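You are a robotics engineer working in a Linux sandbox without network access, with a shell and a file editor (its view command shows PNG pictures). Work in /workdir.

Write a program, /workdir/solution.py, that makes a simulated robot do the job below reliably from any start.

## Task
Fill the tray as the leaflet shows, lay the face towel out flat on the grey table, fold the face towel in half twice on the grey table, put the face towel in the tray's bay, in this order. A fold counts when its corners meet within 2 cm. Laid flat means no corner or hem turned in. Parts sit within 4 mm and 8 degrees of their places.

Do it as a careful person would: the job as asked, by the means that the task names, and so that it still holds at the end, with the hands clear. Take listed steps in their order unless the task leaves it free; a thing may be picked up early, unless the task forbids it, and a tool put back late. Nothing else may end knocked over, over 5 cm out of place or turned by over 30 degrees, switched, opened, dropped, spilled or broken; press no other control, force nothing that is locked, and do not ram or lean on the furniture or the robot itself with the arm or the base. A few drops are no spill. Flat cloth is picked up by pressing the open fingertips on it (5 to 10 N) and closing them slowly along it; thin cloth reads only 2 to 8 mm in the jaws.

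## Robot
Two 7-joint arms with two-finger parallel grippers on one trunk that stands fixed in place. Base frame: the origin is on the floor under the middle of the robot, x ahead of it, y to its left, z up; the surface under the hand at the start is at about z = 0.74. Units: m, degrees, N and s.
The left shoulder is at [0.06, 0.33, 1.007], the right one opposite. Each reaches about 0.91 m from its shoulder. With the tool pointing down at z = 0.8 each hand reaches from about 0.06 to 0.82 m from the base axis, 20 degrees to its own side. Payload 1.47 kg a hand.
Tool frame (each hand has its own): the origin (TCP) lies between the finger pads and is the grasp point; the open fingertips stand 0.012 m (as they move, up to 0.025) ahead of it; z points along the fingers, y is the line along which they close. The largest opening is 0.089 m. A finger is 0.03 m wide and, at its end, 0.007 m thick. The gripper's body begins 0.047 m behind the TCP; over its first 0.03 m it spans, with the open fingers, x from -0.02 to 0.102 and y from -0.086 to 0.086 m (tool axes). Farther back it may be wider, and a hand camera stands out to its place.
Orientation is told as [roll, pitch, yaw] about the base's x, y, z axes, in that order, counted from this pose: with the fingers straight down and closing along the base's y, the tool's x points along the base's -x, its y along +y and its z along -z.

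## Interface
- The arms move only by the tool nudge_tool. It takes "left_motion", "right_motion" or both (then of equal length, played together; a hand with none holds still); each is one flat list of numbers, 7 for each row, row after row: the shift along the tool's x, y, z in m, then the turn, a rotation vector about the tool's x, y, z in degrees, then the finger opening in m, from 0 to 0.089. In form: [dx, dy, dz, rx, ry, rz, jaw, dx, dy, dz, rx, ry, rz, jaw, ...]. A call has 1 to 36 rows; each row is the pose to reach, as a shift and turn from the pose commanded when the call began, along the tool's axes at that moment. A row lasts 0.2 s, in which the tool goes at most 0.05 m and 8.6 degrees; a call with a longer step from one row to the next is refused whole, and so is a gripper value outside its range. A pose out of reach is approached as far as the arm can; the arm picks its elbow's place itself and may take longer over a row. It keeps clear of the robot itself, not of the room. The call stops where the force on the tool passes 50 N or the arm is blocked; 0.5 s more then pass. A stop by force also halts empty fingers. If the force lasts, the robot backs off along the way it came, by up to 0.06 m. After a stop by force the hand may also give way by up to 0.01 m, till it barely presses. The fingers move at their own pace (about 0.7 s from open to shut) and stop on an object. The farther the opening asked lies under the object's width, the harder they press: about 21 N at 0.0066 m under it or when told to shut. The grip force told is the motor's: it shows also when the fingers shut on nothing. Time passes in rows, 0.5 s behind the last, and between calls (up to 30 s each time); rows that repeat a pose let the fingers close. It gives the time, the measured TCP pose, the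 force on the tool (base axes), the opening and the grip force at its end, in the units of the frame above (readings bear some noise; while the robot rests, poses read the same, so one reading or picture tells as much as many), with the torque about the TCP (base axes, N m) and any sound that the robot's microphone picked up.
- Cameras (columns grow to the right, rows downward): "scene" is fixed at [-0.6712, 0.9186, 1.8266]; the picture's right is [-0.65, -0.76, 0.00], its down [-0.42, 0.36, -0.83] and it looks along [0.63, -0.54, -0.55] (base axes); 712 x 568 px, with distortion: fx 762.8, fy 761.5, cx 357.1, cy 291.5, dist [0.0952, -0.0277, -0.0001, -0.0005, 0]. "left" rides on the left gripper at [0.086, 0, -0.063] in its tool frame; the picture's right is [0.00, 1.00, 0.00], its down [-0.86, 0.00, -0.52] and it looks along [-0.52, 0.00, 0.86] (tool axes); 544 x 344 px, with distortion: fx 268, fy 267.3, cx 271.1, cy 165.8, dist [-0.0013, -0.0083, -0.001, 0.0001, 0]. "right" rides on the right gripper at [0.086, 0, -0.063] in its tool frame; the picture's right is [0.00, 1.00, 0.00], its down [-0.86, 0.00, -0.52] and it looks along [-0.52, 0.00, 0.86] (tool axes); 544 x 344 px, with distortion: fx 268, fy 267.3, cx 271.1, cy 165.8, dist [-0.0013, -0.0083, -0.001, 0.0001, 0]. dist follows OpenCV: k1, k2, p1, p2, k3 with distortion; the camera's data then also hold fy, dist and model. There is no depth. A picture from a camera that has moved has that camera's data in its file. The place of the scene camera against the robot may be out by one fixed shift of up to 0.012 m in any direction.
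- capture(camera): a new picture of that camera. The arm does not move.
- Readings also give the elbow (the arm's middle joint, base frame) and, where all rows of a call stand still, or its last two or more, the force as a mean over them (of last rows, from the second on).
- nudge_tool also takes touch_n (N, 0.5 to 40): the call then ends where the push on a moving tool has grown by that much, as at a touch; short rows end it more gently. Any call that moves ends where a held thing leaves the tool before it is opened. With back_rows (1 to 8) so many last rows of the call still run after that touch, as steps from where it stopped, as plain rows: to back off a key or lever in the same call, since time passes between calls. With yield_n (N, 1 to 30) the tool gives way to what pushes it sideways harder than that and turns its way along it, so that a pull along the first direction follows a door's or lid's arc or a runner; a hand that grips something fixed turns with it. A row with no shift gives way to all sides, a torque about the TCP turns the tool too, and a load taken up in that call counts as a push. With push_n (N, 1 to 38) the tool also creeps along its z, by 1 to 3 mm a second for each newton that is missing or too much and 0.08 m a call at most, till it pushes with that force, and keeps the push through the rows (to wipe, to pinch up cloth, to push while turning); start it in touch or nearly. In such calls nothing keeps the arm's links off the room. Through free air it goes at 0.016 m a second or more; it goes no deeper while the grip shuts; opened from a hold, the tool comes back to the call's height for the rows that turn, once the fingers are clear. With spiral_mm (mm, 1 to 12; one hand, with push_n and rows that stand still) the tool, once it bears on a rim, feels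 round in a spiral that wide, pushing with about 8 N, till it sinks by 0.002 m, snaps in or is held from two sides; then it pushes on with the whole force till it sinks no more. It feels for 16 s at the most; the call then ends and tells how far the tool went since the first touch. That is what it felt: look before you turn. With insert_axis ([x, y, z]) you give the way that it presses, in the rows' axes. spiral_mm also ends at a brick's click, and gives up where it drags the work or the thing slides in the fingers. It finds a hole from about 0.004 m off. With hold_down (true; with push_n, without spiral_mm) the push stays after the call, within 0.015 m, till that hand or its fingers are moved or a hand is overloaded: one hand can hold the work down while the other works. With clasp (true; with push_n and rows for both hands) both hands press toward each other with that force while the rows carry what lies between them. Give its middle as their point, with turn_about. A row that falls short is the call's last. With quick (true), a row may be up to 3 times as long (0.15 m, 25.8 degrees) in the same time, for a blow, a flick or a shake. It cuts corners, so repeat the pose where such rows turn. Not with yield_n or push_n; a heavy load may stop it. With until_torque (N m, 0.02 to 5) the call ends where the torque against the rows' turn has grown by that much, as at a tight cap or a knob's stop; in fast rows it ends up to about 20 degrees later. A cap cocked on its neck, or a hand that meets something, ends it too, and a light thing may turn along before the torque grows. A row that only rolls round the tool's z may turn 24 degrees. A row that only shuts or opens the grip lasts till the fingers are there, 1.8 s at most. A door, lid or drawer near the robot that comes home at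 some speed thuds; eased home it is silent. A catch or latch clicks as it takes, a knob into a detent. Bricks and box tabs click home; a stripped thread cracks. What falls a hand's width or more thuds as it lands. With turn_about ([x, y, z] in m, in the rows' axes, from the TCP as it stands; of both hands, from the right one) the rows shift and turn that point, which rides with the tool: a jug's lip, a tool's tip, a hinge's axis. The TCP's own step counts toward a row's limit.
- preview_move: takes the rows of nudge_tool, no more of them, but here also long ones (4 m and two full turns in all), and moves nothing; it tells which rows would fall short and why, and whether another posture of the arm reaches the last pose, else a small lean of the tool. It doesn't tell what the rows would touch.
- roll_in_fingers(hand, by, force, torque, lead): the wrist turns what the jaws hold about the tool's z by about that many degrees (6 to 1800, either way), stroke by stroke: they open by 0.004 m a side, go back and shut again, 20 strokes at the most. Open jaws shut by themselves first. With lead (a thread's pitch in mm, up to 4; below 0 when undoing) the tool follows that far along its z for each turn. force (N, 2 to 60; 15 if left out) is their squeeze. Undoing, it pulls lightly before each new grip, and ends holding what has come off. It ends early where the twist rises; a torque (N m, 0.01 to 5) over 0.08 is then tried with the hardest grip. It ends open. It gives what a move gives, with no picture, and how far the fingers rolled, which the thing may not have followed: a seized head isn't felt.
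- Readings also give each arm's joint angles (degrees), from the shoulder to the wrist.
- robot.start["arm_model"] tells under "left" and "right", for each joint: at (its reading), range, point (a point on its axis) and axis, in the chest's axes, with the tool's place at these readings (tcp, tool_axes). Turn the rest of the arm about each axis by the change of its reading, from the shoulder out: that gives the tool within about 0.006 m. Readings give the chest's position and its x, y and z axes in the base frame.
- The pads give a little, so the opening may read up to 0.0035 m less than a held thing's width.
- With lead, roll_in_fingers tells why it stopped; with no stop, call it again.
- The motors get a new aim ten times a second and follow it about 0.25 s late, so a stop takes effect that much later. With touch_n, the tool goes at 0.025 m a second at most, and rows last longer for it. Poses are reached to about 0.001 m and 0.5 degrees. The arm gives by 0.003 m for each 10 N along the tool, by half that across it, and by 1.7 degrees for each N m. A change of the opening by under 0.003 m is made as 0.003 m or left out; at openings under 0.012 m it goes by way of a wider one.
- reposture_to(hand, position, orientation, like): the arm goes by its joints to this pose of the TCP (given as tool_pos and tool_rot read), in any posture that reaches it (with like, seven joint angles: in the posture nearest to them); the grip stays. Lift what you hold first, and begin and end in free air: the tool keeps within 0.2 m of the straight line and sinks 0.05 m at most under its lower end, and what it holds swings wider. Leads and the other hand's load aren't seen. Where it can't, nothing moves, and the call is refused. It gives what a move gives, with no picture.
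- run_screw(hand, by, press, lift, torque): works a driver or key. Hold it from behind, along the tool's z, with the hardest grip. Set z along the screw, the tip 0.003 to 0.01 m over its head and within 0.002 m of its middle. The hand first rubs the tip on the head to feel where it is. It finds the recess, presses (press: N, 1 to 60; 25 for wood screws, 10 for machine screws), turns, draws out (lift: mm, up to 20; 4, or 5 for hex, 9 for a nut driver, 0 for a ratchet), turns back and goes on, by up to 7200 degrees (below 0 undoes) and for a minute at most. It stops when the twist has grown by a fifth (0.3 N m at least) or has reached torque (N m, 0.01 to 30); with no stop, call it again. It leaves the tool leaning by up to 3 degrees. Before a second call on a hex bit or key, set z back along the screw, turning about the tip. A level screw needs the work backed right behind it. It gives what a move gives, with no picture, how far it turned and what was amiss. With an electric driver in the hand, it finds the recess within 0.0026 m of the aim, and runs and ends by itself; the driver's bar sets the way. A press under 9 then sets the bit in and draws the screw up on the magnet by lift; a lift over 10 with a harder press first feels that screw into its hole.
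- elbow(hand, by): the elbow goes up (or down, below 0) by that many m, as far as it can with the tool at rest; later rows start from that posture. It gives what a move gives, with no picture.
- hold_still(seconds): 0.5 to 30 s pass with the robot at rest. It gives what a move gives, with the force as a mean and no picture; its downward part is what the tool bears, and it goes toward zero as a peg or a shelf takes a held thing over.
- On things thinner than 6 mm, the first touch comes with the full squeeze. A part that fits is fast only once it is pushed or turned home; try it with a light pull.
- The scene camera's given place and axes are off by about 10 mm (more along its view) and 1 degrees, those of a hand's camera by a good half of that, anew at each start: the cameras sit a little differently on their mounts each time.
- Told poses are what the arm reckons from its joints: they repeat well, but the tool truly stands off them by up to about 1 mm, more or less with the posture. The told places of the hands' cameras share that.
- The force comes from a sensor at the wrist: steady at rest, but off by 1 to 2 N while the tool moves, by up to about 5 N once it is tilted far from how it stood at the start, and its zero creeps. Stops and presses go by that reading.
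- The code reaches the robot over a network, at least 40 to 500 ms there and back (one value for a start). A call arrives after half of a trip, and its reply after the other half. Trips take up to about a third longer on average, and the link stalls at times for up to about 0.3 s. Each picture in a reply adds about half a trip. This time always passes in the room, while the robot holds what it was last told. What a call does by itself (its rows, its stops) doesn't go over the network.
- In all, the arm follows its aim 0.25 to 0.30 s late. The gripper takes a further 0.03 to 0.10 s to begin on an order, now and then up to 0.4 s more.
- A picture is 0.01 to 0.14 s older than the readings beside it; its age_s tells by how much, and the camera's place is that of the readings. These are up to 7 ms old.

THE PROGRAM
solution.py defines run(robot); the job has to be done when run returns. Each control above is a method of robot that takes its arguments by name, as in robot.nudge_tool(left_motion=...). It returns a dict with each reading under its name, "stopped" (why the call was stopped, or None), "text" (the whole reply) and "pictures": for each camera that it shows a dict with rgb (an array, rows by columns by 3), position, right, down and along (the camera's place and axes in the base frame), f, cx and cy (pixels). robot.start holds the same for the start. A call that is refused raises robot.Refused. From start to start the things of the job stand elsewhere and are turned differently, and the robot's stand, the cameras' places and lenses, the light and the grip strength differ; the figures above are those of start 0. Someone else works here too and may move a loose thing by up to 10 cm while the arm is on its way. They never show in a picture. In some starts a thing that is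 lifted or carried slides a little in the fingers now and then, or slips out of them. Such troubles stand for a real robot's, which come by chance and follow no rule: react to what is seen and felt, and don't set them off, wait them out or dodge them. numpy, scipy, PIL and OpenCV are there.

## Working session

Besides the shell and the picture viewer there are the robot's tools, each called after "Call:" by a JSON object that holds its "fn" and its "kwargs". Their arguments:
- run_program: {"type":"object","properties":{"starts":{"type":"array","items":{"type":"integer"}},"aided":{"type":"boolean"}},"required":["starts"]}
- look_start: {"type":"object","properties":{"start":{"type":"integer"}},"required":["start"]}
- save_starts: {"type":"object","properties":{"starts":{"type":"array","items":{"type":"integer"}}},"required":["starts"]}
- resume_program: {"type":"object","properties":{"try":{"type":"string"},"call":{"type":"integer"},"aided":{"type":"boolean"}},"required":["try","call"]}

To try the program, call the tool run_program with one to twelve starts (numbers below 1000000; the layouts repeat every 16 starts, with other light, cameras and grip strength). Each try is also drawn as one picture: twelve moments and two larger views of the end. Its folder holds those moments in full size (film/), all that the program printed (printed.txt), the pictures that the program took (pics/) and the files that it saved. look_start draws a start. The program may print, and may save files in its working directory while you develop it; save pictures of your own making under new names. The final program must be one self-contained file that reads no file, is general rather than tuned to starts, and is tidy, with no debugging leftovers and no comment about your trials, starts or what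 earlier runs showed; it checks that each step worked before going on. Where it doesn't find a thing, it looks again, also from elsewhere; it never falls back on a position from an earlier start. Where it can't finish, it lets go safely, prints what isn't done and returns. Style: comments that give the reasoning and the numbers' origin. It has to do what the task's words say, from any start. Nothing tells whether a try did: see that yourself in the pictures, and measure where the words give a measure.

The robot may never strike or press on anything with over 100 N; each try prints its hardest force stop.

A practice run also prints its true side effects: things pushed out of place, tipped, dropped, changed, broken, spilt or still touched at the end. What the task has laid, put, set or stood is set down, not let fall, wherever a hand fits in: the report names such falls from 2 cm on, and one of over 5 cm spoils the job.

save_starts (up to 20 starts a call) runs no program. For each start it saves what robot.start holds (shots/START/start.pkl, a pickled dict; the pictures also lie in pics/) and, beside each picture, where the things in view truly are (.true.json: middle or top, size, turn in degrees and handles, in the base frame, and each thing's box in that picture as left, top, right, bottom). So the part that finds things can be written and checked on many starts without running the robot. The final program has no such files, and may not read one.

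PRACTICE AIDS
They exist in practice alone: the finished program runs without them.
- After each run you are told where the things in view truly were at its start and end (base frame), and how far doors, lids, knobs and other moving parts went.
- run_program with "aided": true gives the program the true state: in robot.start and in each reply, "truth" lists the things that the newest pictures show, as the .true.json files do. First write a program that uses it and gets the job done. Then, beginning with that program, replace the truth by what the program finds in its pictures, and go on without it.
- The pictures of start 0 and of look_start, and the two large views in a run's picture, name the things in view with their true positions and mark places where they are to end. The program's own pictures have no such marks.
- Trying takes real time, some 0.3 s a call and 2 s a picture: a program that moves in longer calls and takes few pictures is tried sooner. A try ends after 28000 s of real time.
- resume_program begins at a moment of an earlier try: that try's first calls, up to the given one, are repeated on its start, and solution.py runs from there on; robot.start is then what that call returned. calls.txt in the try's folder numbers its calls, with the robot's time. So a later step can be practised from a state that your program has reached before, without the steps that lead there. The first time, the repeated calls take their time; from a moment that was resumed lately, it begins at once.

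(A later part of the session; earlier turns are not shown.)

```bash
cd /workdir; cat src/70_towel.py
```

```text
# ---------------------------------------------------------------------------------------
# Handling the towel
# ---------------------------------------------------------------------------------------

AHEAD, LEFTWARD = np.eye(3)[:2]
INWARD = {"left": -LEFTWARD, "right": LEFTWARD}

# How a hand takes cloth: the inner finger comes down on it at point, the outer one beside it.
# inward runs from the outer finger to the inner one.
Nip = namedtuple("Nip", "point inward yaw jaw roll")


class Towel:
    """Looking at the towel, taking hold of it and letting it go."""

    def __init__(self, room):
        self.room, self.arms = room, room.arms
        self.place = np.array([room.edge + 0.2, room.tray.y + 0.33, TABLE])   # where to look first

    def views(self, target, distance, shifts):
        """Views of the left hand, all turned alike so that they match well."""
        first = self.room.vantage("left", target + np.r_[shifts[0], 0.0], distance)
        self.room.travel({"left": first, "right": self.room.parking("right")})
        views = [self.arms.look("left")]
        for shift in shifts[1:]:
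            self.arms.go({"left": first._replace(tip=first.tip + np.r_[np.subtract(shift, shifts[0]), 0.0])})
            views.append(self.arms.look("left"))
        return views

    def look(self, distance=0.34):
        """The towel from around its middle. The shifts also look past the fingers."""
        for attempt in range(6):
            shifts = np.array([[0.03, 0.05], [-0.08, 0.0], [0.03, -0.05]]) * distance / 0.34
            cloth = Cloth(self.views(self.place, distance, shifts), self.place)
            if cloth.outline is None:         # look farther along the table, then over the tray
                self.place = self.place + LEFTWARD * (0.2, -0.45, 0.25)[attempt % 3]
                continue
            off, self.place = span(cloth.middle - self.place), at_height(cloth.middle, TABLE)
            if off < 0.07:
                return cloth
        raise Unfinished("the towel was not found")

    def poised(self, hand, nip):
        """The pose in which a nip's fingers meet the cloth, or None if it is out of reach.
        The roll lowers the outer finger. A lean for reach goes about the closing line, so that
        both fingertips still touch, and the hand moves over to bring their low ends to the nip."""
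        for pitch in sorted(range(-24, 25, 3), key=abs):
            axes = leaned(facing(nip.yaw, nip.roll, bearing(nip.inward)), pitch, nip.yaw)
            across = axes[:, 1] * np.sign(axes[:, 1] @ nip.inward)
            over = heading(nip.yaw) * np.clip(pitch / 15, -1, 1) * 0.008
            pose = Pose(nip.point + over - across * nip.jaw / 2, axes, nip.jaw)
            if in_reach(hand, pose) and in_reach(hand, raised(pose, 0.11)):
                return pose
        return None

    def pinch(self, hand, nip):
        """From above the nip: presses the fingertips down and shuts them while the hand shifts
        so that the inner finger stays. The outer one scoops the edge up, and the cloth beyond
        does not move. Tells whether the jaws hold cloth."""
        pose = self.poised(hand, nip)
        self.arms.go({hand: raised(pose, 0.02)}, step=0.025)
        self.arms.go({hand: pose._replace(tip=at_height(pose.tip, TABLE - 0.008))}, step=0.005, touch_n=3.0)
        here = self.arms.pose(hand)
        tcp = [opened(here, jaw) for jaw in np.r_[np.linspace(nip.jaw, 0.004, 7)[1:], 0.0, 0.0]]
        rows = [p._replace(tip=p.tip + nip.inward * (nip.jaw - max(p.jaw, 0.004)) / 2) for p in tcp]
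        self.arms.play({hand: rows}, push_n=7.0)   # the middle of the 5 to 10 N that cloth needs
        self.arms.shut[hand] = True
        log('  pinch', hand, 'touch %.4f end %.4f w %.4f' % (here.tip[2] - TABLE, self.arms.pose(hand).tip[2] - TABLE, self.arms.width(hand)), devtowel(self.arms, hand))  #DEV
        return self.holds(hand)

    def holds(self, hand):
        return self.arms.shut[hand] and self.arms.width(hand) > 0.0012   # cloth reads 2 mm or more

    def take(self, nips):
        """Brings hands over their nips and pinches one after the other."""
        self.room.travel({hand: at_least(self.poised(hand, nip), OVER_ALL) for hand, nip in nips.items()})
        return all(self.pinch(hand, nip) for hand, nip in nips.items())

    def carry(self, ways, step=0.025, **options):
        """Moves hands that hold cloth through ways of (tip, axes). Tells if they still hold it."""
        ways = {hand: [reaching(hand, tip, axes, 0.0) for tip, axes in way] for hand, way in ways.items()}
        self.arms.go(ways, step, 6.0, **options)
        return all(self.holds(hand) for hand in ways)

    def let_go(self, hands, away):
        """Opens the jaws and lifts them, a little toward the side where the held edge belongs."""
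        for hand in hands:
            self.arms.shut[hand] = False
        self.arms.play({hand: [opened(self.arms.pose(hand), 0.04)] * 2 for hand in hands})
        ways = {}
        for hand in hands:
            here = self.arms.pose(hand)
            ways[hand] = [at_least(here._replace(tip=here.tip + away * 0.02), z) for z in (TABLE + 0.05, OVER_ALL)]
            ways[hand] = [reaching(hand, *pose) for pose in ways[hand]]
        self.arms.go(ways, step=0.02)

    def trail(self, hand):
        """Hangs the towel from one hand, which undoes its crumples, and draws it out along
        the table toward the tray. It hangs 0.42 long at most: its diagonal."""
        end = np.array([self.room.edge + 0.19, self.room.tray.y + TRAY_HALF[1] + 0.065, TABLE])
        here, axes = self.arms.pose(hand), facing(180)
        if self.carry({hand: [(at_least(here, TABLE + 0.12).tip, here.axes), (end + [0, 0.45, 0.44], axes)]}, 0.03):
            self.carry({hand: [(end + [0, 0.07, 0.045], axes), (end + UP * 0.012, axes)]})
        self.let_go([hand], -LEFTWARD)
        self.place = end + LEFTWARD * 0.18


class Spreader(Towel):
    """Lays the towel flat. Hung between two points of its hem, a sheet falls into two plain
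    layers, and then its corners show. Hung between two neighbouring corners, it falls into one."""

    SLANT = 20.0                              # the fingers point inward, as the cloth pulls them

    def nips(self, hand, vertex):
        """The ways to pinch a vertex, each after its cost. 28 mm in, a corner is wider than
        the finger. Closing along the line that halves it, and upright, holds best."""
        found = []
        for askew in (0, -18, 18, -35, 35):
            inward = heading(bearing(vertex.inward) + askew)
            for by in (90, -90):
                nip = Nip(vertex.point + vertex.inward * 0.028, inward, bearing(inward) + by, 0.05, 6.0)
                pose = self.poised(hand, nip)
                if (pose and twist_ok(hand, pose, 30) and (nip.point - inward * nip.jaw)[0] > self.room.edge
                        and min(self.room.gap(*hand_balls(raised(pose, h))) for h in (0.0, 0.05)) > 0.003):
                    found.append(((pose.axes[2, 0] / 0.6) ** 2 + (askew / 120) ** 2, nip))
        return found

    def hoist(self, nips):
        """The ways (tip, axes) from two nips to where the towel hangs across the table."""
        left, right = (nips[hand].point for hand in HANDS)
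        line, width = bearing(left - right), max(span(left - right) - 0.015, 0.19)
        first = level(left + right) / 2
        last = np.array([self.room.edge + 0.2, self.room.tray.y + TRAY_HALF[1] + 0.25, 0.0])
        ways = {hand: [] for hand in HANDS}
        for f, height in ((0.0, 0.07), (0.15, 0.18), (0.4, 0.28), (0.7, 0.34), (1.0, 0.35)):
            now = line + f * wrap(90 - line)
            for hand, side in zip(HANDS, (0, 180)):
                # The jaws come to close across the line between the hands, by the least turn.
                yaw = nips[hand].yaw + f * wrap(90 - line) - f * wrap(2 * (nips[hand].yaw - line)) / 2
                tip = first + f * (last - first) + heading(now + side) * width / 2
                ways[hand].append((at_height(tip, TABLE + height),
                                   facing(yaw, self.SLANT * min(1, 0.5 + f), now + side + 180)))
        return ways

    def best_pair(self, vertices):
        """The best two vertices to lift: their score, their nips, and whether both are corners."""
        options = [(-9.0, None, False)]
        easy = {hand: [(v, *option) for v in vertices for option in self.nips(hand, v)] for hand in HANDS}
        for one, left_cost, left in easy["left"]:
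            for other, right_cost, right in easy["right"]:
                apart, line = span(one.point - other.point), bearing(one.point - other.point)
                # Corners over a side apart are opposite ones: they leave the other two in one place.
                score = (one.corner + other.corner - left_cost - right_cost
                         - (wrap(line - 90) / 180) ** 2 - 4 * max(0.0, SIDE - 0.02 - apart)
                         - max(0.0, apart - SIDE - 0.02) * (1 + 14 * one.corner * other.corner))
                if apart > 0.17 and abs(wrap(line - 90)) < 110 and score > -0.5:
                    options.append((score, {"left": left, "right": right}, min(one.corner, other.corner) > 0.6))
        options.sort(key=lambda option: -option[0])
        return next(option for option in options if option[1] is None or self.workable(option[1]))

    def workable(self, nips):
        poses = {hand: [self.poised(hand, nips[hand])] + [reaching(hand, *w, 0.0) for w in way]
                 for hand, way in self.hoist(nips).items()}
        for hand in HANDS:
            twists = [wrist_twist(hand, pose) for pose in poses[hand]]
            if not all(twist_ok(hand, p, 30) for p in poses[hand]) or np.abs(np.diff(twists)).max() > 120:
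                return False
        return min(map(hands_gap, poses["left"], poses["right"])) > 0.015

    def spread(self, nips, corners):
        """Lifts the towel by two nips, pulls it taut and lays it down toward the robot."""
        ways = self.hoist(nips)
        axes = {hand: ways[hand][-1][1] for hand in HANDS}
        middle = (ways["left"][-1][0] + ways["right"][-1][0]) / 2

        def both(points, width):
            return {hand: [(p - INWARD[hand] * width / 2, axes[hand]) for p in points] for hand in HANDS}

        def apart():
            return span(self.arms.pose("left").tip - self.arms.pose("right").tip)

        if not (self.take(nips) and self.carry(ways) and self.carry(both([middle], 0.42), 0.002, touch_n=3.0)):
            return self.give_up()
        width = apart() - 0.006
        log('  stretched', rnd(apart()), rnd(self.arms.force('left'), 1), rnd(self.arms.force('right'), 1), [self.arms.width(h) for h in HANDS], devtowel(self.arms, 'left'))  #DEV
        # A hem needs no room beside it; under other lines the cloth may be wider than they are.
        y = self.room.tray.y + TRAY_HALF[1] + (0.22 if corners and width < SIDE else 0.27)
        near = self.room.edge + (0.075 if corners else 0.11)
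        far = min(self.room.depth(y - 0.17, y + 0.17) - 0.015, near + 0.34)
        way = np.array([[far, y, middle[2]], [far, y, TABLE + 0.30],
                        [near + 0.04, y, TABLE + 0.035], [near, y, TABLE + 0.012]])
        if not self.carry(both(way, width), 0.02):
            return self.give_up()
        self.let_go(HANDS, -AHEAD)
        self.place = np.array([near + 0.13, y, TABLE])

    def give_up(self):
        """A nip has missed or slipped: a hand that still has the towel aloft lays it down."""
        log('  GIVE UP', [self.arms.width(h) for h in HANDS])  #DEV
        holding = [hand for hand in HANDS if self.holds(hand)]
        if holding and self.arms.pose(holding[0]).tip[2] > TABLE + 0.03:
            free = OTHER[holding[0]]
            self.let_go([free], -INWARD[free])
            self.room.park(free)
            self.trail(holding[0])
        else:
            self.let_go(HANDS, np.zeros(3))

    def run(self):
        """Gives the corners of the flat towel."""
        spreads = 2                           # a heap is drawn out first
        for _ in range(16):
            cloth = self.look()
            corners = cloth.flat()
            devcloth(cloth, cloth.vertices)  #DEV
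            if corners is not None:
                return corners
            score, nips, both = self.best_pair(cloth.vertices)
            log('pair %.2f' % score, nips and {h: (rnd(n.point), round(n.yaw)) for h, n in nips.items()})  #DEV
            if nips and (both or cloth.share > 0.9 or spreads < 2):
                self.spread(nips, both)
                spreads += 1
                continue
            spreads = 0
            score, nip = best_of([(-9.0, None)] + [
                (v.corner + 2 * span(v.point - cloth.middle) - cost - 1e-3 * abs(wrap(nip.yaw - 180)), nip)
                for v in cloth.vertices for cost, nip in self.nips("left", v)])
            if nip is None:
                raise Unfinished("the towel lies out of reach")
            log('trail %.2f' % score, rnd(nip.point), round(nip.yaw))  #DEV
            if self.take({"left": nip}):
                self.trail("left")
            else:
                self.give_up()
        raise Unfinished("the towel could not be laid flat")
```

```bash
cd /workdir; cat src/80_fold.py; cat dev/hooks.py dev/g3.py dev/build.sh
```

```text
class Folder(Towel):
    """Folds the flat towel's near half over its far half, then the right half over the left."""

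    def arc(self, hand, end, lean=0.0):
        """The way (tip, axes) over to an end. It stays inside the circle round the crease and
        comes in flat, so the half that lies is never pulled and the other is never slack."""
        here, way = self.arms.pose(hand), []
        for f, rise in ((0.03, 0.03), (0.12, 0.06), (0.3, 0.08), (0.5, 0.08), (0.7, 0.05),
                        (0.85, 0.018), (0.92, 0.006), (1.0, 0.0)):
            tip = at_height(here.tip + f * (end - here.tip), end[2] + rise)
            way.append((tip, facing(yaw_and_swing(here.axes)[0], lean * min(1, f / 0.7), bearing(here.tip - end))))
        return way

    def leave(self, hands, onward, jaw):
        """Opens only the leading finger, so that the held edge falls onward."""
        rows = {}
        for hand in hands:
            here, width = self.arms.pose(hand), self.arms.width(hand)
            rows[hand] = [Pose(here.tip + onward * (j - width) / 2, here.axes, j)
                          for j in np.r_[np.linspace(width, jaw, 6)[1:], jaw]]
            self.arms.shut[hand] = False
        self.arms.play(rows)
        self.arms.go({hand: [reaching(hand, *raised(rows[hand][-1], h)) for h in (0.02, 0.1)] for hand in hands}, step=0.015)

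    def slip_off(self, hands, onward, jaw):
        rows, outs = {}, {}
        for hand in hands:
            here, width = self.arms.pose(hand), self.arms.width(hand)
            across = here.axes[:, 1] * np.sign(here.axes[:, 1] @ -onward)
            rows[hand] = [Pose(here.tip + across * (j - width) / 2, here.axes, j) for j in np.linspace(width, jaw, 5)[1:]]
            last = rows[hand][-1]
            outs[hand] = [last._replace(tip=last.tip + onward * 0.035 + UP * 0.003), last._replace(tip=last.tip + onward * 0.06 + UP * 0.1)]
            self.arms.shut[hand] = False
        self.arms.play(rows)
        self.arms.go(outs, step=0.012)

    def first(self, flat):
        near_right, far_right, far_left, near_left = flat
        ahead, leftward = unit(far_left + far_right - near_left - near_right), unit(far_left - far_right)
        nips, ends, depth = {}, {}, P.get('depth1', 0.024)
        for hand, near, far, side in (("left", near_left, far_left, -1), ("right", near_right, far_right, 1)):
            nips[hand] = Nip(near + ahead * depth + leftward * side * 0.018, ahead, bearing(ahead) - 90 * side, depth + 0.018, 6.0)
            ends[hand] = at_height(far - ahead * (depth + P.get('short1', -0.009) - side * P.get('rot', 0.003))
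                                   + leftward * (side * 0.018 + P.get('shift', 0.008)), TABLE + P.get('low1', 0.015))
        if not self.take(nips):
            return False
        if not self.carry({hand: self.arc(hand, ends[hand]) for hand in HANDS}, 0.015):
            return False
        layers('  end1', 1)  #DEV
        rec(stage='end1', tips=[self.arms.pose(h) [:2] for h in HANDS], ends=ends)  #DEV
        self.leave(HANDS, ahead, 0.045)
        self.place = flat.mean(0) + ahead * SIDE / 4
        return True

    def ridge(self, poses, push=7.0):
        self.room.travel({h: at_least(p, OVER_ALL) for h, p in poses.items()})
        self.arms.go({h: raised(p, 0.02) for h, p in poses.items()}, step=0.025)
        for h, p in poses.items():
            self.arms.go({h: raised(p, -0.03)}, step=0.005, touch_n=2.0)
        self.arms.play({h: [opened(self.arms.pose(h), j) for j in np.r_[np.linspace(p.jaw, 0.004, 8)[1:], 0, 0]] for h, p in poses.items()}, push_n=push)
        for h in poses:
            self.arms.shut[h] = True
        log('  ridge', [self.arms.width(h) for h in poses])  #DEV
        return all(self.holds(h) for h in poses)

    def mountain(self, flat):
        near_right, far_right, far_left, near_left = flat
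        ahead, leftward = unit(far_left + far_right - near_left - near_right), unit(far_left - far_right)
        middles = {"left": (near_left + far_left) / 2 - leftward * 0.02, "right": (near_right + far_right) / 2 + leftward * 0.02}
        yaws = {"left": -90, "right": 90}
        if not self.ridge({h: reaching(h, middles[h], facing(bearing(ahead) + yaws[h]), P.get('jaw1', 0.05)) for h in HANDS}):
            return False
        width = span(middles["left"] - middles["right"])
        end = np.array([max(self.room.edge + 0.12, 0.41), self.room.tray.y + TRAY_HALF[1] + 0.215, TABLE])
        self.place = end + AHEAD * 0.07
        drag, way = 0.01, -AHEAD + LEFTWARD * P.get('oblique', 0.0)
        steps = ((0.135 + drag, 0.17, 0.0), (0.135 + drag, 0.15, 0.0), (0.11 + drag, 0.12, 0.2), (0.065 + drag, 0.08, 0.6), (0.015 + drag, 0.03, 1.0), (0.0, 0.016, 1.0))
        ways = {h: [(at_height(self.arms.pose(h).tip, TABLE + 0.17), self.arms.pose(h).axes)] +
                [(end - INWARD[h] * width / 2 - way * back + UP * z, facing(yaws[h], 45 * f, 0)) for back, z, f in steps] for h in HANDS}
        if not self.carry({h: w[:2] for h, w in ways.items()}, 0.02):
            return False
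        layers('  hang', 1)  #DEV
        if not self.carry({h: w[2:] for h, w in ways.items()}, 0.012):
            return False
        self.slip_off(HANDS, -AHEAD, 0.045)
        return True

    def second(self, half):
        near_right, far_right, far_left, near_left = half
        leftward = unit(far_left - far_right)
        ahead, depth = np.cross(leftward, UP), P.get('depth2', 0.036)
        start = far_right - ahead * P.get('ex', 0.04)
        nip = Nip(start + leftward * depth + UP * LAYER, leftward, bearing(ahead) + 180, depth + 0.02, 10.0)
        if not self.take({"left": nip}):
            return False
        end = start + leftward * (SIDE - depth - P.get('short2', -0.014)) + ahead * P.get('skew2', 0.0)
        if not self.carry({"left": self.arc("left", at_height(end, TABLE + P.get('low2', 0.024)), P.get('lean2', 50))}, 0.015):
            return False
        layers('  end2')  #DEV
        rec(stage='end2', tips=[self.arms.pose('left')[:2]], ends=end)  #DEV
        self.arms.look('left')  #DEV
        self.slip_off(["left"], leftward, 0.035)
        self.place = half.mean(0) + leftward * SIDE / 4
        return True

    def move(self, quarter, side, goal, onward):
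        """Takes the twice folded towel by a side and lays its middle at a goal."""
        first, last = quarter[side], quarter[(side + 1) % 4]
        inward, depth = np.cross(UP, unit(last - first)), P.get('depth3', 0.042)
        point = first + (last - first) * P.get('at3', 0.5) + inward * depth
        spin = wrap(bearing(onward) - bearing(-inward))
        options = []
        for by in (90, -90):
            nip = Nip(at_height(point, TABLE + 3.5 * LAYER), inward, bearing(inward) + by, depth + 0.022, 12.0)
            pose = self.poised("left", nip)
            end = goal + turn(UP * spin) @ level(point - quarter.mean(0))
            if pose:
                twists = np.array([wrist_twist("left", pose), wrist_twist("left", Pose(end, facing(nip.yaw + spin), 0))])
                options.append((-np.abs(twists - 180).max() - 100 * (self.room.gap(*hand_balls(Pose(end + UP * 0.028, facing(nip.yaw + spin), 0.03))) < 0.005), nip))
        nip = best_of(options)[1]
        if not self.take({"left": nip}):
            return False
        here = self.arms.pose("left")
        end = end + onward * 0.01
        steps = ((0.0, 0.028), (0.01, 0.034), (0.035, 0.07), (0.07, 0.11), (0.10, 0.135), (0.105, 0.175))
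        way = [(at_height(here.tip, TABLE + z) + inward * back, here.axes if z < 0.05 else facing(nip.yaw)) for back, z in steps[1:]]
        way += [(end - onward * back + UP * z, facing(nip.yaw + spin)) for back, z in steps[::-1]]
        if not self.carry({"left": way[:5]}, 0.015) or not self.carry({"left": way[5:6]}, 0.025):
            return False
        layers('  hang')  #DEV
        self.arms.look('left')  #DEV
        if not self.carry({"left": way[6:]}, 0.012):
            return False
        self.leave(["left"], onward, 0.055)
        self.place = goal
        return spin

    def peel(self, point, across):
        self.ridge({"left": reaching("left", at_height(point, TABLE + 0.02), facing(across + 90), 0.03)}, 5.0)
        self.trail("left")
# ======== development hooks (not part of the final program) ========
import os, pickle, time, re
LOG = open('log.txt', 'w')
_m = re.search(r'start(\d+)', os.getcwd()); START = int(_m.group(1)) if _m else 0
DEV = {'n': 0, 'truth': None, 'arms': None}
def rnd(a, n=3): return np.round(np.asarray(a, float), n).tolist()
def log(*a):
    t = DEV['arms'].now['t'] if DEV['arms'] else 0
    print('[%d %.0fs]' % (DEV['n'], t), *a, file=LOG, flush=True)
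def truth():
    t = DEV['truth']
    return None if t is None else {x['name']: x for x in (t['things'] if isinstance(t, dict) else t)}
_call, _go = Arms.call, Arms.go
def call(self, control, **k):
    DEV['arms'] = self
    try:
        r = _call(self, control, **k)
    except Exception as e:
        log('REFUSED', control, e); raise
    DEV['n'] += 1
    if 'truth' in r: DEV['truth'] = r['truth']
    if control!='capture': print(DEV['n'],r['left_joint angles'],r['right_joint angles'],r['left_tool_pos'],r['right_tool_pos'],file=open('joints.txt','a'))
    for h in HANDS:
        e = r.get(h + '_elbow')
        if e is not None and control != 'capture' and e[2] < .92: log('LOW ELBOW', h, e, r[h + '_joint angles'])
    if r.get('stopped') and 'as was asked' not in r['stopped']: log('STOP', r['stopped'][:150])
    for l in r['text'].split('\n'):
        if 'out of reach' in l or 'sound' in l.lower() or 'heard' in l.lower(): log('TEXT', l[:220], self.now['left_joint angles'] if l.startswith('left') else self.now['right_joint angles'])
    if control == 'capture':
        h = k['camera']; p = dict(r['pictures'][h]); p['truth'] = truth(); p['hand'] = h
        if h != 'scene': p['mount'] = self.mount[h].copy(); p['pose'] = tuple(self.pose(h))
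        pickle.dump(p, open('p%03d_%s.pkl' % (DEV['n'], h), 'wb'))
    return r
Arms.call = call

TN=dict(zip([p.name for p in PARTS],['small soap dish','round guest soap','foot soak jar','lip balm stick','body oil bottle','bath foam bottle']))
def devpart(arms,what,part,foot,share,*more):
    T=truth(); t=T.get(TN[part.name]) if T else None
    log(what,part.name,rnd(foot),'share %.2f'%share,'' if t is None else 'true-est %s tilt %s'%(rnd((np.array(t['centre'])-UP*part.height/2-foot)*1e3,1),t.get('tilt')),*more)

def true_corners():
    T=truth(); t=T and T.get('face towel'); return None if not t else np.array(t['own_corners'])
def devtowel(arms,hand):
    C=true_corners()
    if C is None: return ''
    d=C-arms.pose(hand).tip; k=np.argmin(np.linalg.norm(d,axis=1)); return 'corner%d %s'%(k,rnd(d[k]*1e3,0))
def devcloth(cloth,vertices=()):
    C=true_corners(); DEV['look']=DEV.get('look',0)+1
    log('LOOK',DEV['look'],'share %.2f'%cloth.share,'' if C is None else ('open',truth()['face towel']['lies_open'],'sides',rnd(np.linalg.norm(C-np.roll(C,1,0),axis=1))))
    v=cloth.views[1]; g=plan_grid(cloth.middle[:2]-.24,cloth.middle[:2]+.24,.0012,TABLE+.003)[::-1,::-1]
    ims=[np.stack([w.at(w.masked(w.rgb[...,k]),g) for k in (2,1,0)],-1) for w in cloth.views]
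    im=ims[1]
    for o in (ims[0],ims[2]): im=np.where(np.isnan(im),o,im)
    im=np.ascontiguousarray(np.clip(np.nan_to_num(im)*130,0,255).astype(np.uint8)); px=lambda p:(int((g[0,0,1]-p[1])/.0012),int((g[0,0,0]-p[0])/.0012))
    cv2.polylines(im,[np.array([px(p) for p in cloth.outline[::3]])],True,(0,255,0),1)
    for i,x in enumerate(vertices):
        cv2.line(im,px(x.point),px(x.point+x.inward*.028),(255,255,255),1); cv2.putText(im,'%.2f'%x.corner,tuple(np.array(px(x.point-x.inward*.018))+[-14,4]),0,.42,(0,0,0),1,cv2.LINE_AA)
        print(START,DEV['look'],rnd(cloth.notes[i],1),round(x.corner,2),None if C is None else round(1e3*min(span(c-x.point) for c in C)),file=open('vertices.txt','a'))
    for c in ([] if C is None else C): cv2.circle(im,px(c),4,(0,255,255),1)
    cv2.putText(im,'%d/%d %.2f'%(START,DEV['look'],cloth.share),(3,392),0,.6,(0,255,255),2); cv2.imwrite('look%02d.png'%DEV['look'],im)

def restore(robot,folder):
    import glob,ast
    a=Arms(robot); DEV['truth']=robot.start.get('truth'); DEV['arms']=a; room=Room(a)
    for h in HANDS: a.mount[h][:]=pickle.load(open(sorted(glob.glob('/workdir/runs/%s/p*_%s.pkl'%(folder,h)))[-1],'rb'))['mount']
    m=re.search(r'tray (\[.*?\]) edge (\S+) leaflet (\[.*?\])',open('/workdir/runs/%s/log.txt'%folder).read())
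    room.tray=Spot(*ast.literal_eval(m[1])); room.edge=float(m[2]); room.leaflet=Spot(*ast.literal_eval(m[3]))
    return a,room
def counter():
    f='/workdir/tmp/counter'; n=int(open(f).read()); open(f,'w').write(str(n+1)); return n
P={}
def name_corners(flat):
    C=true_corners()
    if C is not None: DEV['order']=[int(np.argmin([span(c-f) for c in C])) for f in flat]; DEV['flat']=C[DEV['order']]
def layers(tag,n=2):
    C=true_corners()
    if C is None or 'order' not in DEV: return
    nr,fr,fl,nl=C[DEV['order']]; mm=lambda v:[int(round(x*1e3)) for x in v]
    if n==1: log(tag,'R',mm(nr-fr),'L',mm(nl-fl))
    else:
        S=[fl,nl,nr,fr] if not P.get('M') else [nl,fl,fr,nr]; R=turn(UP*DEV.get('spin',0)); log(tag,*sum([['L%d'%(k+1),mm((S[k]-S[0])@R)] for k in (1,2,3)],[]),'max %d'%(1e3*max(span(p-q) for p in S for q in S)))
REC=[]
def rec(**k):
    C=true_corners(); k.update(start=START,n=DEV['n'],P=dict(P),spin=DEV.get('spin',0),true=None if C is None or 'order' not in DEV else C[DEV['order']],order=DEV.get('order')); REC.append(k); pickle.dump(REC,open('rec.pkl','wb'))
_look=Spreader.look
def look(self,*a):
    if self.arms.now['t']>P.get('cap',640) and 'CAP' in globals(): raise Unfinished('time cap')
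    return _look(self,*a)
Spreader.look=look
def run(robot):
    a=Arms(robot); DEV['truth']=robot.start.get('truth'); room=Room(a); room.survey(); S=Spreader(room); F=Folder(room); k=START//16
    for cycle in range(3):
      try:
        P.clear(); DEV['spin']=0; j=k+cycle
        P.update([dict(),dict(M=1),dict(depth1=.032),dict(M=1,jaw1=.065,oblique=.6)][j%4]); P.update([dict(side=0),dict(side=3,ex=.03),dict(side=0,ex=.055,at3=.65)][j%3])
        flat=S.run(); name_corners(flat); rec(stage=0,quad=flat); log('CYCLE',cycle,DEV['order'],P)
        if not (F.mountain if P.get('M') else F.first)(flat): log('FAIL1'); S.give_up(); continue
        c=F.look(.26); devcloth(c); layers('FOLD1',1); half,stray=c.quadrangle(); rec(stage=1,quad=half,stray=stray)
        if not F.second(half): log('FAIL2'); S.give_up(); continue
        c=F.look(.22); devcloth(c); layers('FOLD2'); q,stray=c.quadrangle(); rec(stage=2,quad=q,stray=stray)
        spin=F.move(q,P['side'],room.tray.world([BAY_U-.01,0,TRAY_FLOOR]),-AHEAD)
        if spin is False: log('FAIL3'); S.give_up(); continue
        DEV['spin']=spin
        c=F.look(.22); devcloth(c); layers('STOW'); q,stray=c.quadrangle(); rec(stage=3,quad=q,stray=stray)
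        if a.now['t']>470: break
        C=true_corners().mean(0); d=unit(level(C-q.mean(0))); F.peel(C-d*.047,bearing(d) if abs(wrap(bearing(d)))<90 else bearing(d)+180); S.place=F.place
      except Unfinished as e: log('UNFINISHED',e); break
CAP=1
#!/bin/sh
cd /workdir; cat src/*.py dev/hooks.py dev/$1.py > solution.py; python3 -c "import solution" && rm -f log.txt
```

```bash
cd /workdir; cat src/40_things.py
```

```text
# ---------------------------------------------------------------------------------------
# The tray, its parts and the leaflet. Their sizes are measured in calibrated pictures.
# ---------------------------------------------------------------------------------------

# The tray's own axes: u from its middle toward the row of pockets, v to the left of that.
TRAY_HALF = (0.145, 0.118)
WALL_TOP, BLOCK_TOP, TRAY_FLOOR, DISH_FLOOR = 0.022, 0.018, 0.006, 0.0135
BLOCK_U, POCKET_U, BAY_U = 0.071, 0.1083, -0.034
BAY_HALF = (0.103, 0.110)

# body: height of the coloured part; top: radius of the flat top; pocket: its v in the tray;
# grip: height of the fingertips on the part, such that they stay over the 12 mm deep pocket.
# The order is the leaflet's. It also brings each bottle in between lower neighbours.
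Part = namedtuple("Part", "name stuff radius height body top pocket grip")
DISH, SOAP, *BOTTLES = PARTS = (
    Part("soap dish", "grey", 0.028, 0.0225, 0.0225, 0.028, 0.083, 0.0135),
    Part("soap", "yellow", 0.0205, 0.0215, 0.0215, 0.0203, 0.083, 0.011),
    Part("foot soak jar", "blue", 0.019, 0.052, 0.040, 0.0168, -0.092, 0.022),
    Part("lip balm", "orange", 0.010, 0.0623, 0.049, 0.0098, -0.010, 0.034),
    Part("body oil", "green", 0.013, 0.0723, 0.056, 0.0078, -0.047, 0.036),
    Part("bath foam", "pink", 0.015, 0.085, 0.066, 0.0088, 0.029, 0.045))
PLAY = 0.001                                  # a pocket's radius over its part's

# The leaflet's face, from the middle of its lower edge: half its width, its lean, its height.
LEAFLET = (0.21, 0.134, 0.265)
RING = np.array([heading(a) for a in np.arange(32) * 11.25])


class Spot(namedtuple("Spot", "x y yaw")):
    """Where a thing stands on the table; turns its own coordinates into the base's and back."""

    def world(self, local):
        return np.asarray(local) @ turn(UP * self.yaw).T + [self.x, self.y, TABLE]

    def local(self, points):
        return (np.asarray(points) - [self.x, self.y, TABLE]) @ turn(UP * self.yaw)


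def plan_grid(low, high, pitch, z):
    """Points of a level rectangle; the first index runs along x, the second along y."""
    x, y = np.meshgrid(*[np.arange(low[k], high[k], pitch) for k in (0, 1)], indexing="ij")
    return np.stack([x, y, np.full_like(x, z)], -1)


WORK_AREA = (np.array([0.15, -0.75]), np.array([1.05, 0.85]))   # what the hands can get at


def spot_tray(views):
    """The tray's rough place: the best fit of a wooden rectangle with grey round it."""
    pitch, best = 0.005, (0.0, None)
    grid = plan_grid(*WORK_AREA, pitch, TABLE + BLOCK_TOP)
    wood = sum(np.nan_to_num(2 * v.at(v.shows("wood"), grid) - 1) for v in views).clip(-1, 1)
    grey = sum(np.nan_to_num(v.at(v.shows("grey"), grid)) for v in views).clip(0, 1)
    patch = plan_grid((-0.22, -0.22), (0.221, 0.221), pitch, 0.0)
    for yaw in range(-40, 41, 4):             # the pockets face away from the robot
        out = (np.abs(patch @ turn(UP * yaw))[..., :2] - TRAY_HALF).max(-1)
        inside, around = out < 0, (out > 0) & (out < 0.025)
        score = sum(cv2.filter2D(image, -1, (part / part.sum()).astype(np.float32),
                                 borderType=cv2.BORDER_CONSTANT)
                    for image, part in ((wood, inside), (grey / 2, around)))
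        at = np.unravel_index(np.argmax(score), score.shape)
        best = max(best, (score[at], Spot(*grid[at][:2], yaw)), key=lambda b: b[0])
    return best[1] if best[0] > 0.8 else None   # a whole tray scores 1.5


def tray_edges(tray, view, reach):
    """Points of the tray (its own axes) with the pixel and normal of their edge in a view."""
    (long, wide), eye = TRAY_HALF, tray.local(view.place)
    corners = np.array([[long, -wide, 0], [long, wide, 0], [-long, wide, 0], [-long, -wide, 0]])
    outline, outward = [], []
    for k, normal in enumerate(RING[::8]):
        side = np.linspace(corners[k], corners[(k + 1) % 4], 32)[1:-1]
        if (eye - corners[k]) @ normal < 0:   # seen from outside, a wall ends at the table
            side[:, 2] = np.where(side[:, 0] > BLOCK_U, BLOCK_TOP, WALL_TOP)
        outline.append(side)
        outward.append(np.tile(normal, (len(side), 1)))
    kinds = [(view.warmth, np.vstack(outline), np.vstack(outward), "grey")]
    if reach <= 6:                            # farther off, one pocket is taken for another
        pockets = [p for p in PARTS if p is not SOAP]
        rims = [[POCKET_U, p.pocket, BLOCK_TOP] + RING * (p.radius + PLAY) for p in pockets]
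        kinds.append((view.light, np.vstack(rims), np.tile(-RING, (len(pockets), 1)), "wood"))
    found = []
    for image, points, normals, beyond in kinds:
        ok, pixels, across = view.edges(image, tray.world(points),
                                        normals @ turn(UP * tray.yaw).T, reach, 0.03)
        # The colours to both sides tell the tray's edges from those of things before it.
        ok &= sample(view.shows("wood"), pixels - 3 * across) > 0.5
        ok &= sample(view.shows(beyond), pixels + 4 * across) > 0.5
        found.append((points[ok], pixels[ok], across[ok]))
    return [np.vstack(column) for column in zip(*found)]


def fit_tray(tray, views, reaches, calibrate=False):
    """Fits the tray to its edges in views of one camera, and with calibrate that camera's
    mount too. Gives the tray and how many edge points lie within a pixel of it."""
    mount = views[0].mount
    for reach in reaches:
        edges = [tray_edges(tray, view, reach) for view in views]

        def misses(x):
            spot, error = Spot(*x[:3]), x[3:] if calibrate else mount
            off = [np.sum((view.project(spot.world(points), error) - pixels) * across, 1)
                   for view, (points, pixels, across) in zip(views, edges)]
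            # What the edges leave open stays near: the mounts err by some 8 mm and 0.6 degrees.
            return np.concatenate(off + [(x - np.r_[tray, np.zeros(6)][:len(x)]) / scale])

        scale = np.array([0.02, 0.02, 3.0] + [0.008] * 3 + [0.6] * 3)[:9 if calibrate else 3]
        fit = least_squares(misses, np.r_[tray, mount][:len(scale)], loss="cauchy",
                            f_scale=max(0.5, reach / 5), x_scale=scale)
        tray = Spot(*fit.x[:3])
        if calibrate:
            mount[:] = fit.x[3:]
    return tray, int(np.sum(np.abs(fit.fun[:-len(scale)]) < 1.0))


def spot_table_edge(views, tray):
    """The x of the table's near edge left of the tray: the first straight break in the grey."""
    grid = plan_grid((tray.x - 0.36, tray.y + 0.14), (tray.x - 0.10, tray.y + 0.6), 0.002, TABLE)
    breaks = np.zeros(len(grid) - 4)
    for view in views:
        light, strength = (view.at(view.masked(image), grid) for image in (view.light, view.strength))
        step = np.abs(np.log(light[4:] / light[:-4])) + np.abs(strength[4:] - strength[:-4])
        # The share of the line, as far as it is in sight, along which light or colour jump.
        breaks = np.maximum(breaks, np.sum(step > 0.15, 1) / np.maximum(np.isfinite(step).sum(1), 100))
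    lines = ndimage.label(breaks > 0.8)[0]
    return float(grid[2:-2, 0, 0][lines == lines.max()].mean()) if lines.any() else None


def leaflet_face(across, up):
    """Points of the leaflet's face (its own axes); across runs -1 to 1, up 0 to 1."""
    across, up = np.broadcast_arrays(across, up)
    return np.stack([up * LEAFLET[1], across * LEAFLET[0], up * LEAFLET[2]], -1)


def spot_leaflet(views, tray):
    """The leaflet stands beyond the tray: an outline with print inside and bare table outside."""
    along, up = np.linspace(-1, 1, 15), np.linspace(0.03, 0.4, 6)

    def outline(by):
        return np.vstack([leaflet_face(along, -by), leaflet_face(-1 - by, up), leaflet_face(1 + by, up)])

    points = np.vstack([outline(0.0), outline(0.07), outline(-0.25)])
    weights = np.repeat([1.0, -1.2, 0.5], len(points) // 3)
    lines = []
    for view in views:
        # Print and edges are sharp, shadows are soft.
        plain = np.abs(view.light - cv2.GaussianBlur(view.light, (0, 0), 1.5)) < 0.025
        lines.append(view.masked(np.exp(-(ndimage.distance_transform_edt(plain) / 2.5) ** 2)))
    spot = Spot(tray.x + 0.3, tray.y + 0.25, 0.0)
    for wide, pitch, turned, step in (((0.18, 0.3), 0.01, 30, 3.0), ((0.015, 0.02), 0.003, 3, 1.0)):
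        grid = plan_grid(spot[:2] - np.array(wide), spot[:2] + np.array(wide), pitch, TABLE)
        grid, tries = grid.reshape(-1, 1, 3), []
        for yaw in spot.yaw + np.arange(-turned, turned + 0.1, step):
            placed = grid + points @ turn(UP * yaw).T
            score = sum(np.nan_to_num(v.at(image, placed)) for v, image in zip(views, lines)) @ weights
            tries.append((score.max(), Spot(*grid[np.argmax(score), 0, :2], yaw)))
        score, spot = max(tries)
    return spot if score > 12 else None       # as if 12 outline points met a line


def top_image(view, part):
    """An image in which a part's top stands out: tops are white, but for the soap's."""
    return view.warmth if part is SOAP else view.white


def fit_top(view, part, foot, reach=4):
    """Fits a standing part's foot to the round edge of its top. Gives the foot and the share
    of the edge that lies within a pixel."""
    rim = RING * part.top + UP * part.height
    for reach in (reach, 2):
        ok, pixels, across = view.edges(top_image(view, part), foot + rim, RING, reach, 0.04)
        if ok.sum() < 8:
            return foot, 0.0
        fit = least_squares(lambda xy: np.sum((view.project(at_height(xy, foot[2]) + rim[ok])
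                                               - pixels[ok]) * across[ok], 1),
                            foot[:2], loss="cauchy", f_scale=0.5, x_scale=0.001)
        foot = at_height(fit.x, foot[2])
    return foot, np.sum(np.abs(fit.fun) < 1.3) / len(RING)


def body_colour(view, part, foot):
    """How much of the side that a standing part turns to the camera has the part's colour."""
    toward = bearing(view.place - foot)
    points = [foot + heading(toward + a) * part.radius * 0.7 + UP * part.body * f
              for a in (-50, 0, 50) for f in (0.3, 0.55, 0.8)]
    return float(np.mean(np.nan_to_num(view.at(view.shows(part.stuff), np.array(points)))))


def spot_tops(view, part, low, high, base=TABLE):
    """Feet of the places in a rectangle where a view has a top of the part's size and height."""
    pitch = 0.002
    grid = plan_grid(low, high, pitch, base + part.height)
    plan = np.nan_to_num(view.at(view.masked(top_image(view, part)), grid), nan=0.0)
    steps = [[np.roll(plan, np.round(-ray[:2] * r / pitch).astype(int), (0, 1))
              for r in (part.top - 0.003, part.top + 0.003)] for ray in RING[::2]]
    # Brighter inside than outside nearly all round: 13 of 16 rays.
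    contrast = np.partition([inner - outer for inner, outer in steps], 3, axis=0)[3]
    peaks = (contrast > 0.08) & (contrast == ndimage.maximum_filter(contrast, 9))
    order = np.argsort(-contrast[peaks])[:8]
    fits = [fit_top(view, part, at_height(point, base)) for point in grid[peaks][order]]
    return [foot for foot, share in fits if share > 0.7]


def spot_lying(view, part, base):
    """A bottle on its side: the middle of its body and the bearing of its axis, or None."""
    blobs, count = ndimage.label(ndimage.binary_opening(view.shows(part.stuff) > 0, iterations=2))
    patch, best = plan_grid((-0.06, -0.06), (0.0605, 0.0605), 0.0015, 0.0), (0.55, None, 0)
    for label in 1 + np.argsort(-np.bincount(blobs.ravel(), minlength=count + 1)[1:])[:3]:
        rough = view.on_plane(np.argwhere(blobs == label).mean(0)[::-1], base + part.radius)
        colour = np.nan_to_num(view.at(view.shows(part.stuff), rough + patch))
        for axis in range(0, 180, 3):
            out = (np.abs(patch @ turn(UP * axis))[..., :2] - [part.body / 2, part.radius]).max(-1)
            inside, around = out < 0, (out > 0) & (out < 0.006)
            # A perfect match scores 1.
            score = cv2.filter2D(colour, -1, np.float32(inside / inside.sum() - around / around.sum()))
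            at = np.unravel_index(np.argmax(score), score.shape)
            best = best_of([best, (score[at], rough + patch[at], axis)])
    log('lying', part.name, rnd(best[0], 2), best[1] is not None and rnd(best[1]), best[2])  #DEV
    return None if best[1] is None else best[1:]


def cap_bearing(views, part, middle, axis):
    """Which end of a lying bottle is capped: white plastic lies beyond the colour there, and
    shaded table beyond the other. The hand shades some views, so all of them have a say."""
    cap = plan_grid((part.body / 2 + 0.003, -part.top / 2),
                    (part.height - part.body / 2 - 0.001, part.top / 2), 0.002, 0.0)
    one, other = (middle + cap @ turn(UP * way).T for way in (axis, axis + 180))
    return axis + 180 * (sum(np.nansum(v.at(v.white, one) - v.at(v.white, other)) for v in views) < 0)
```

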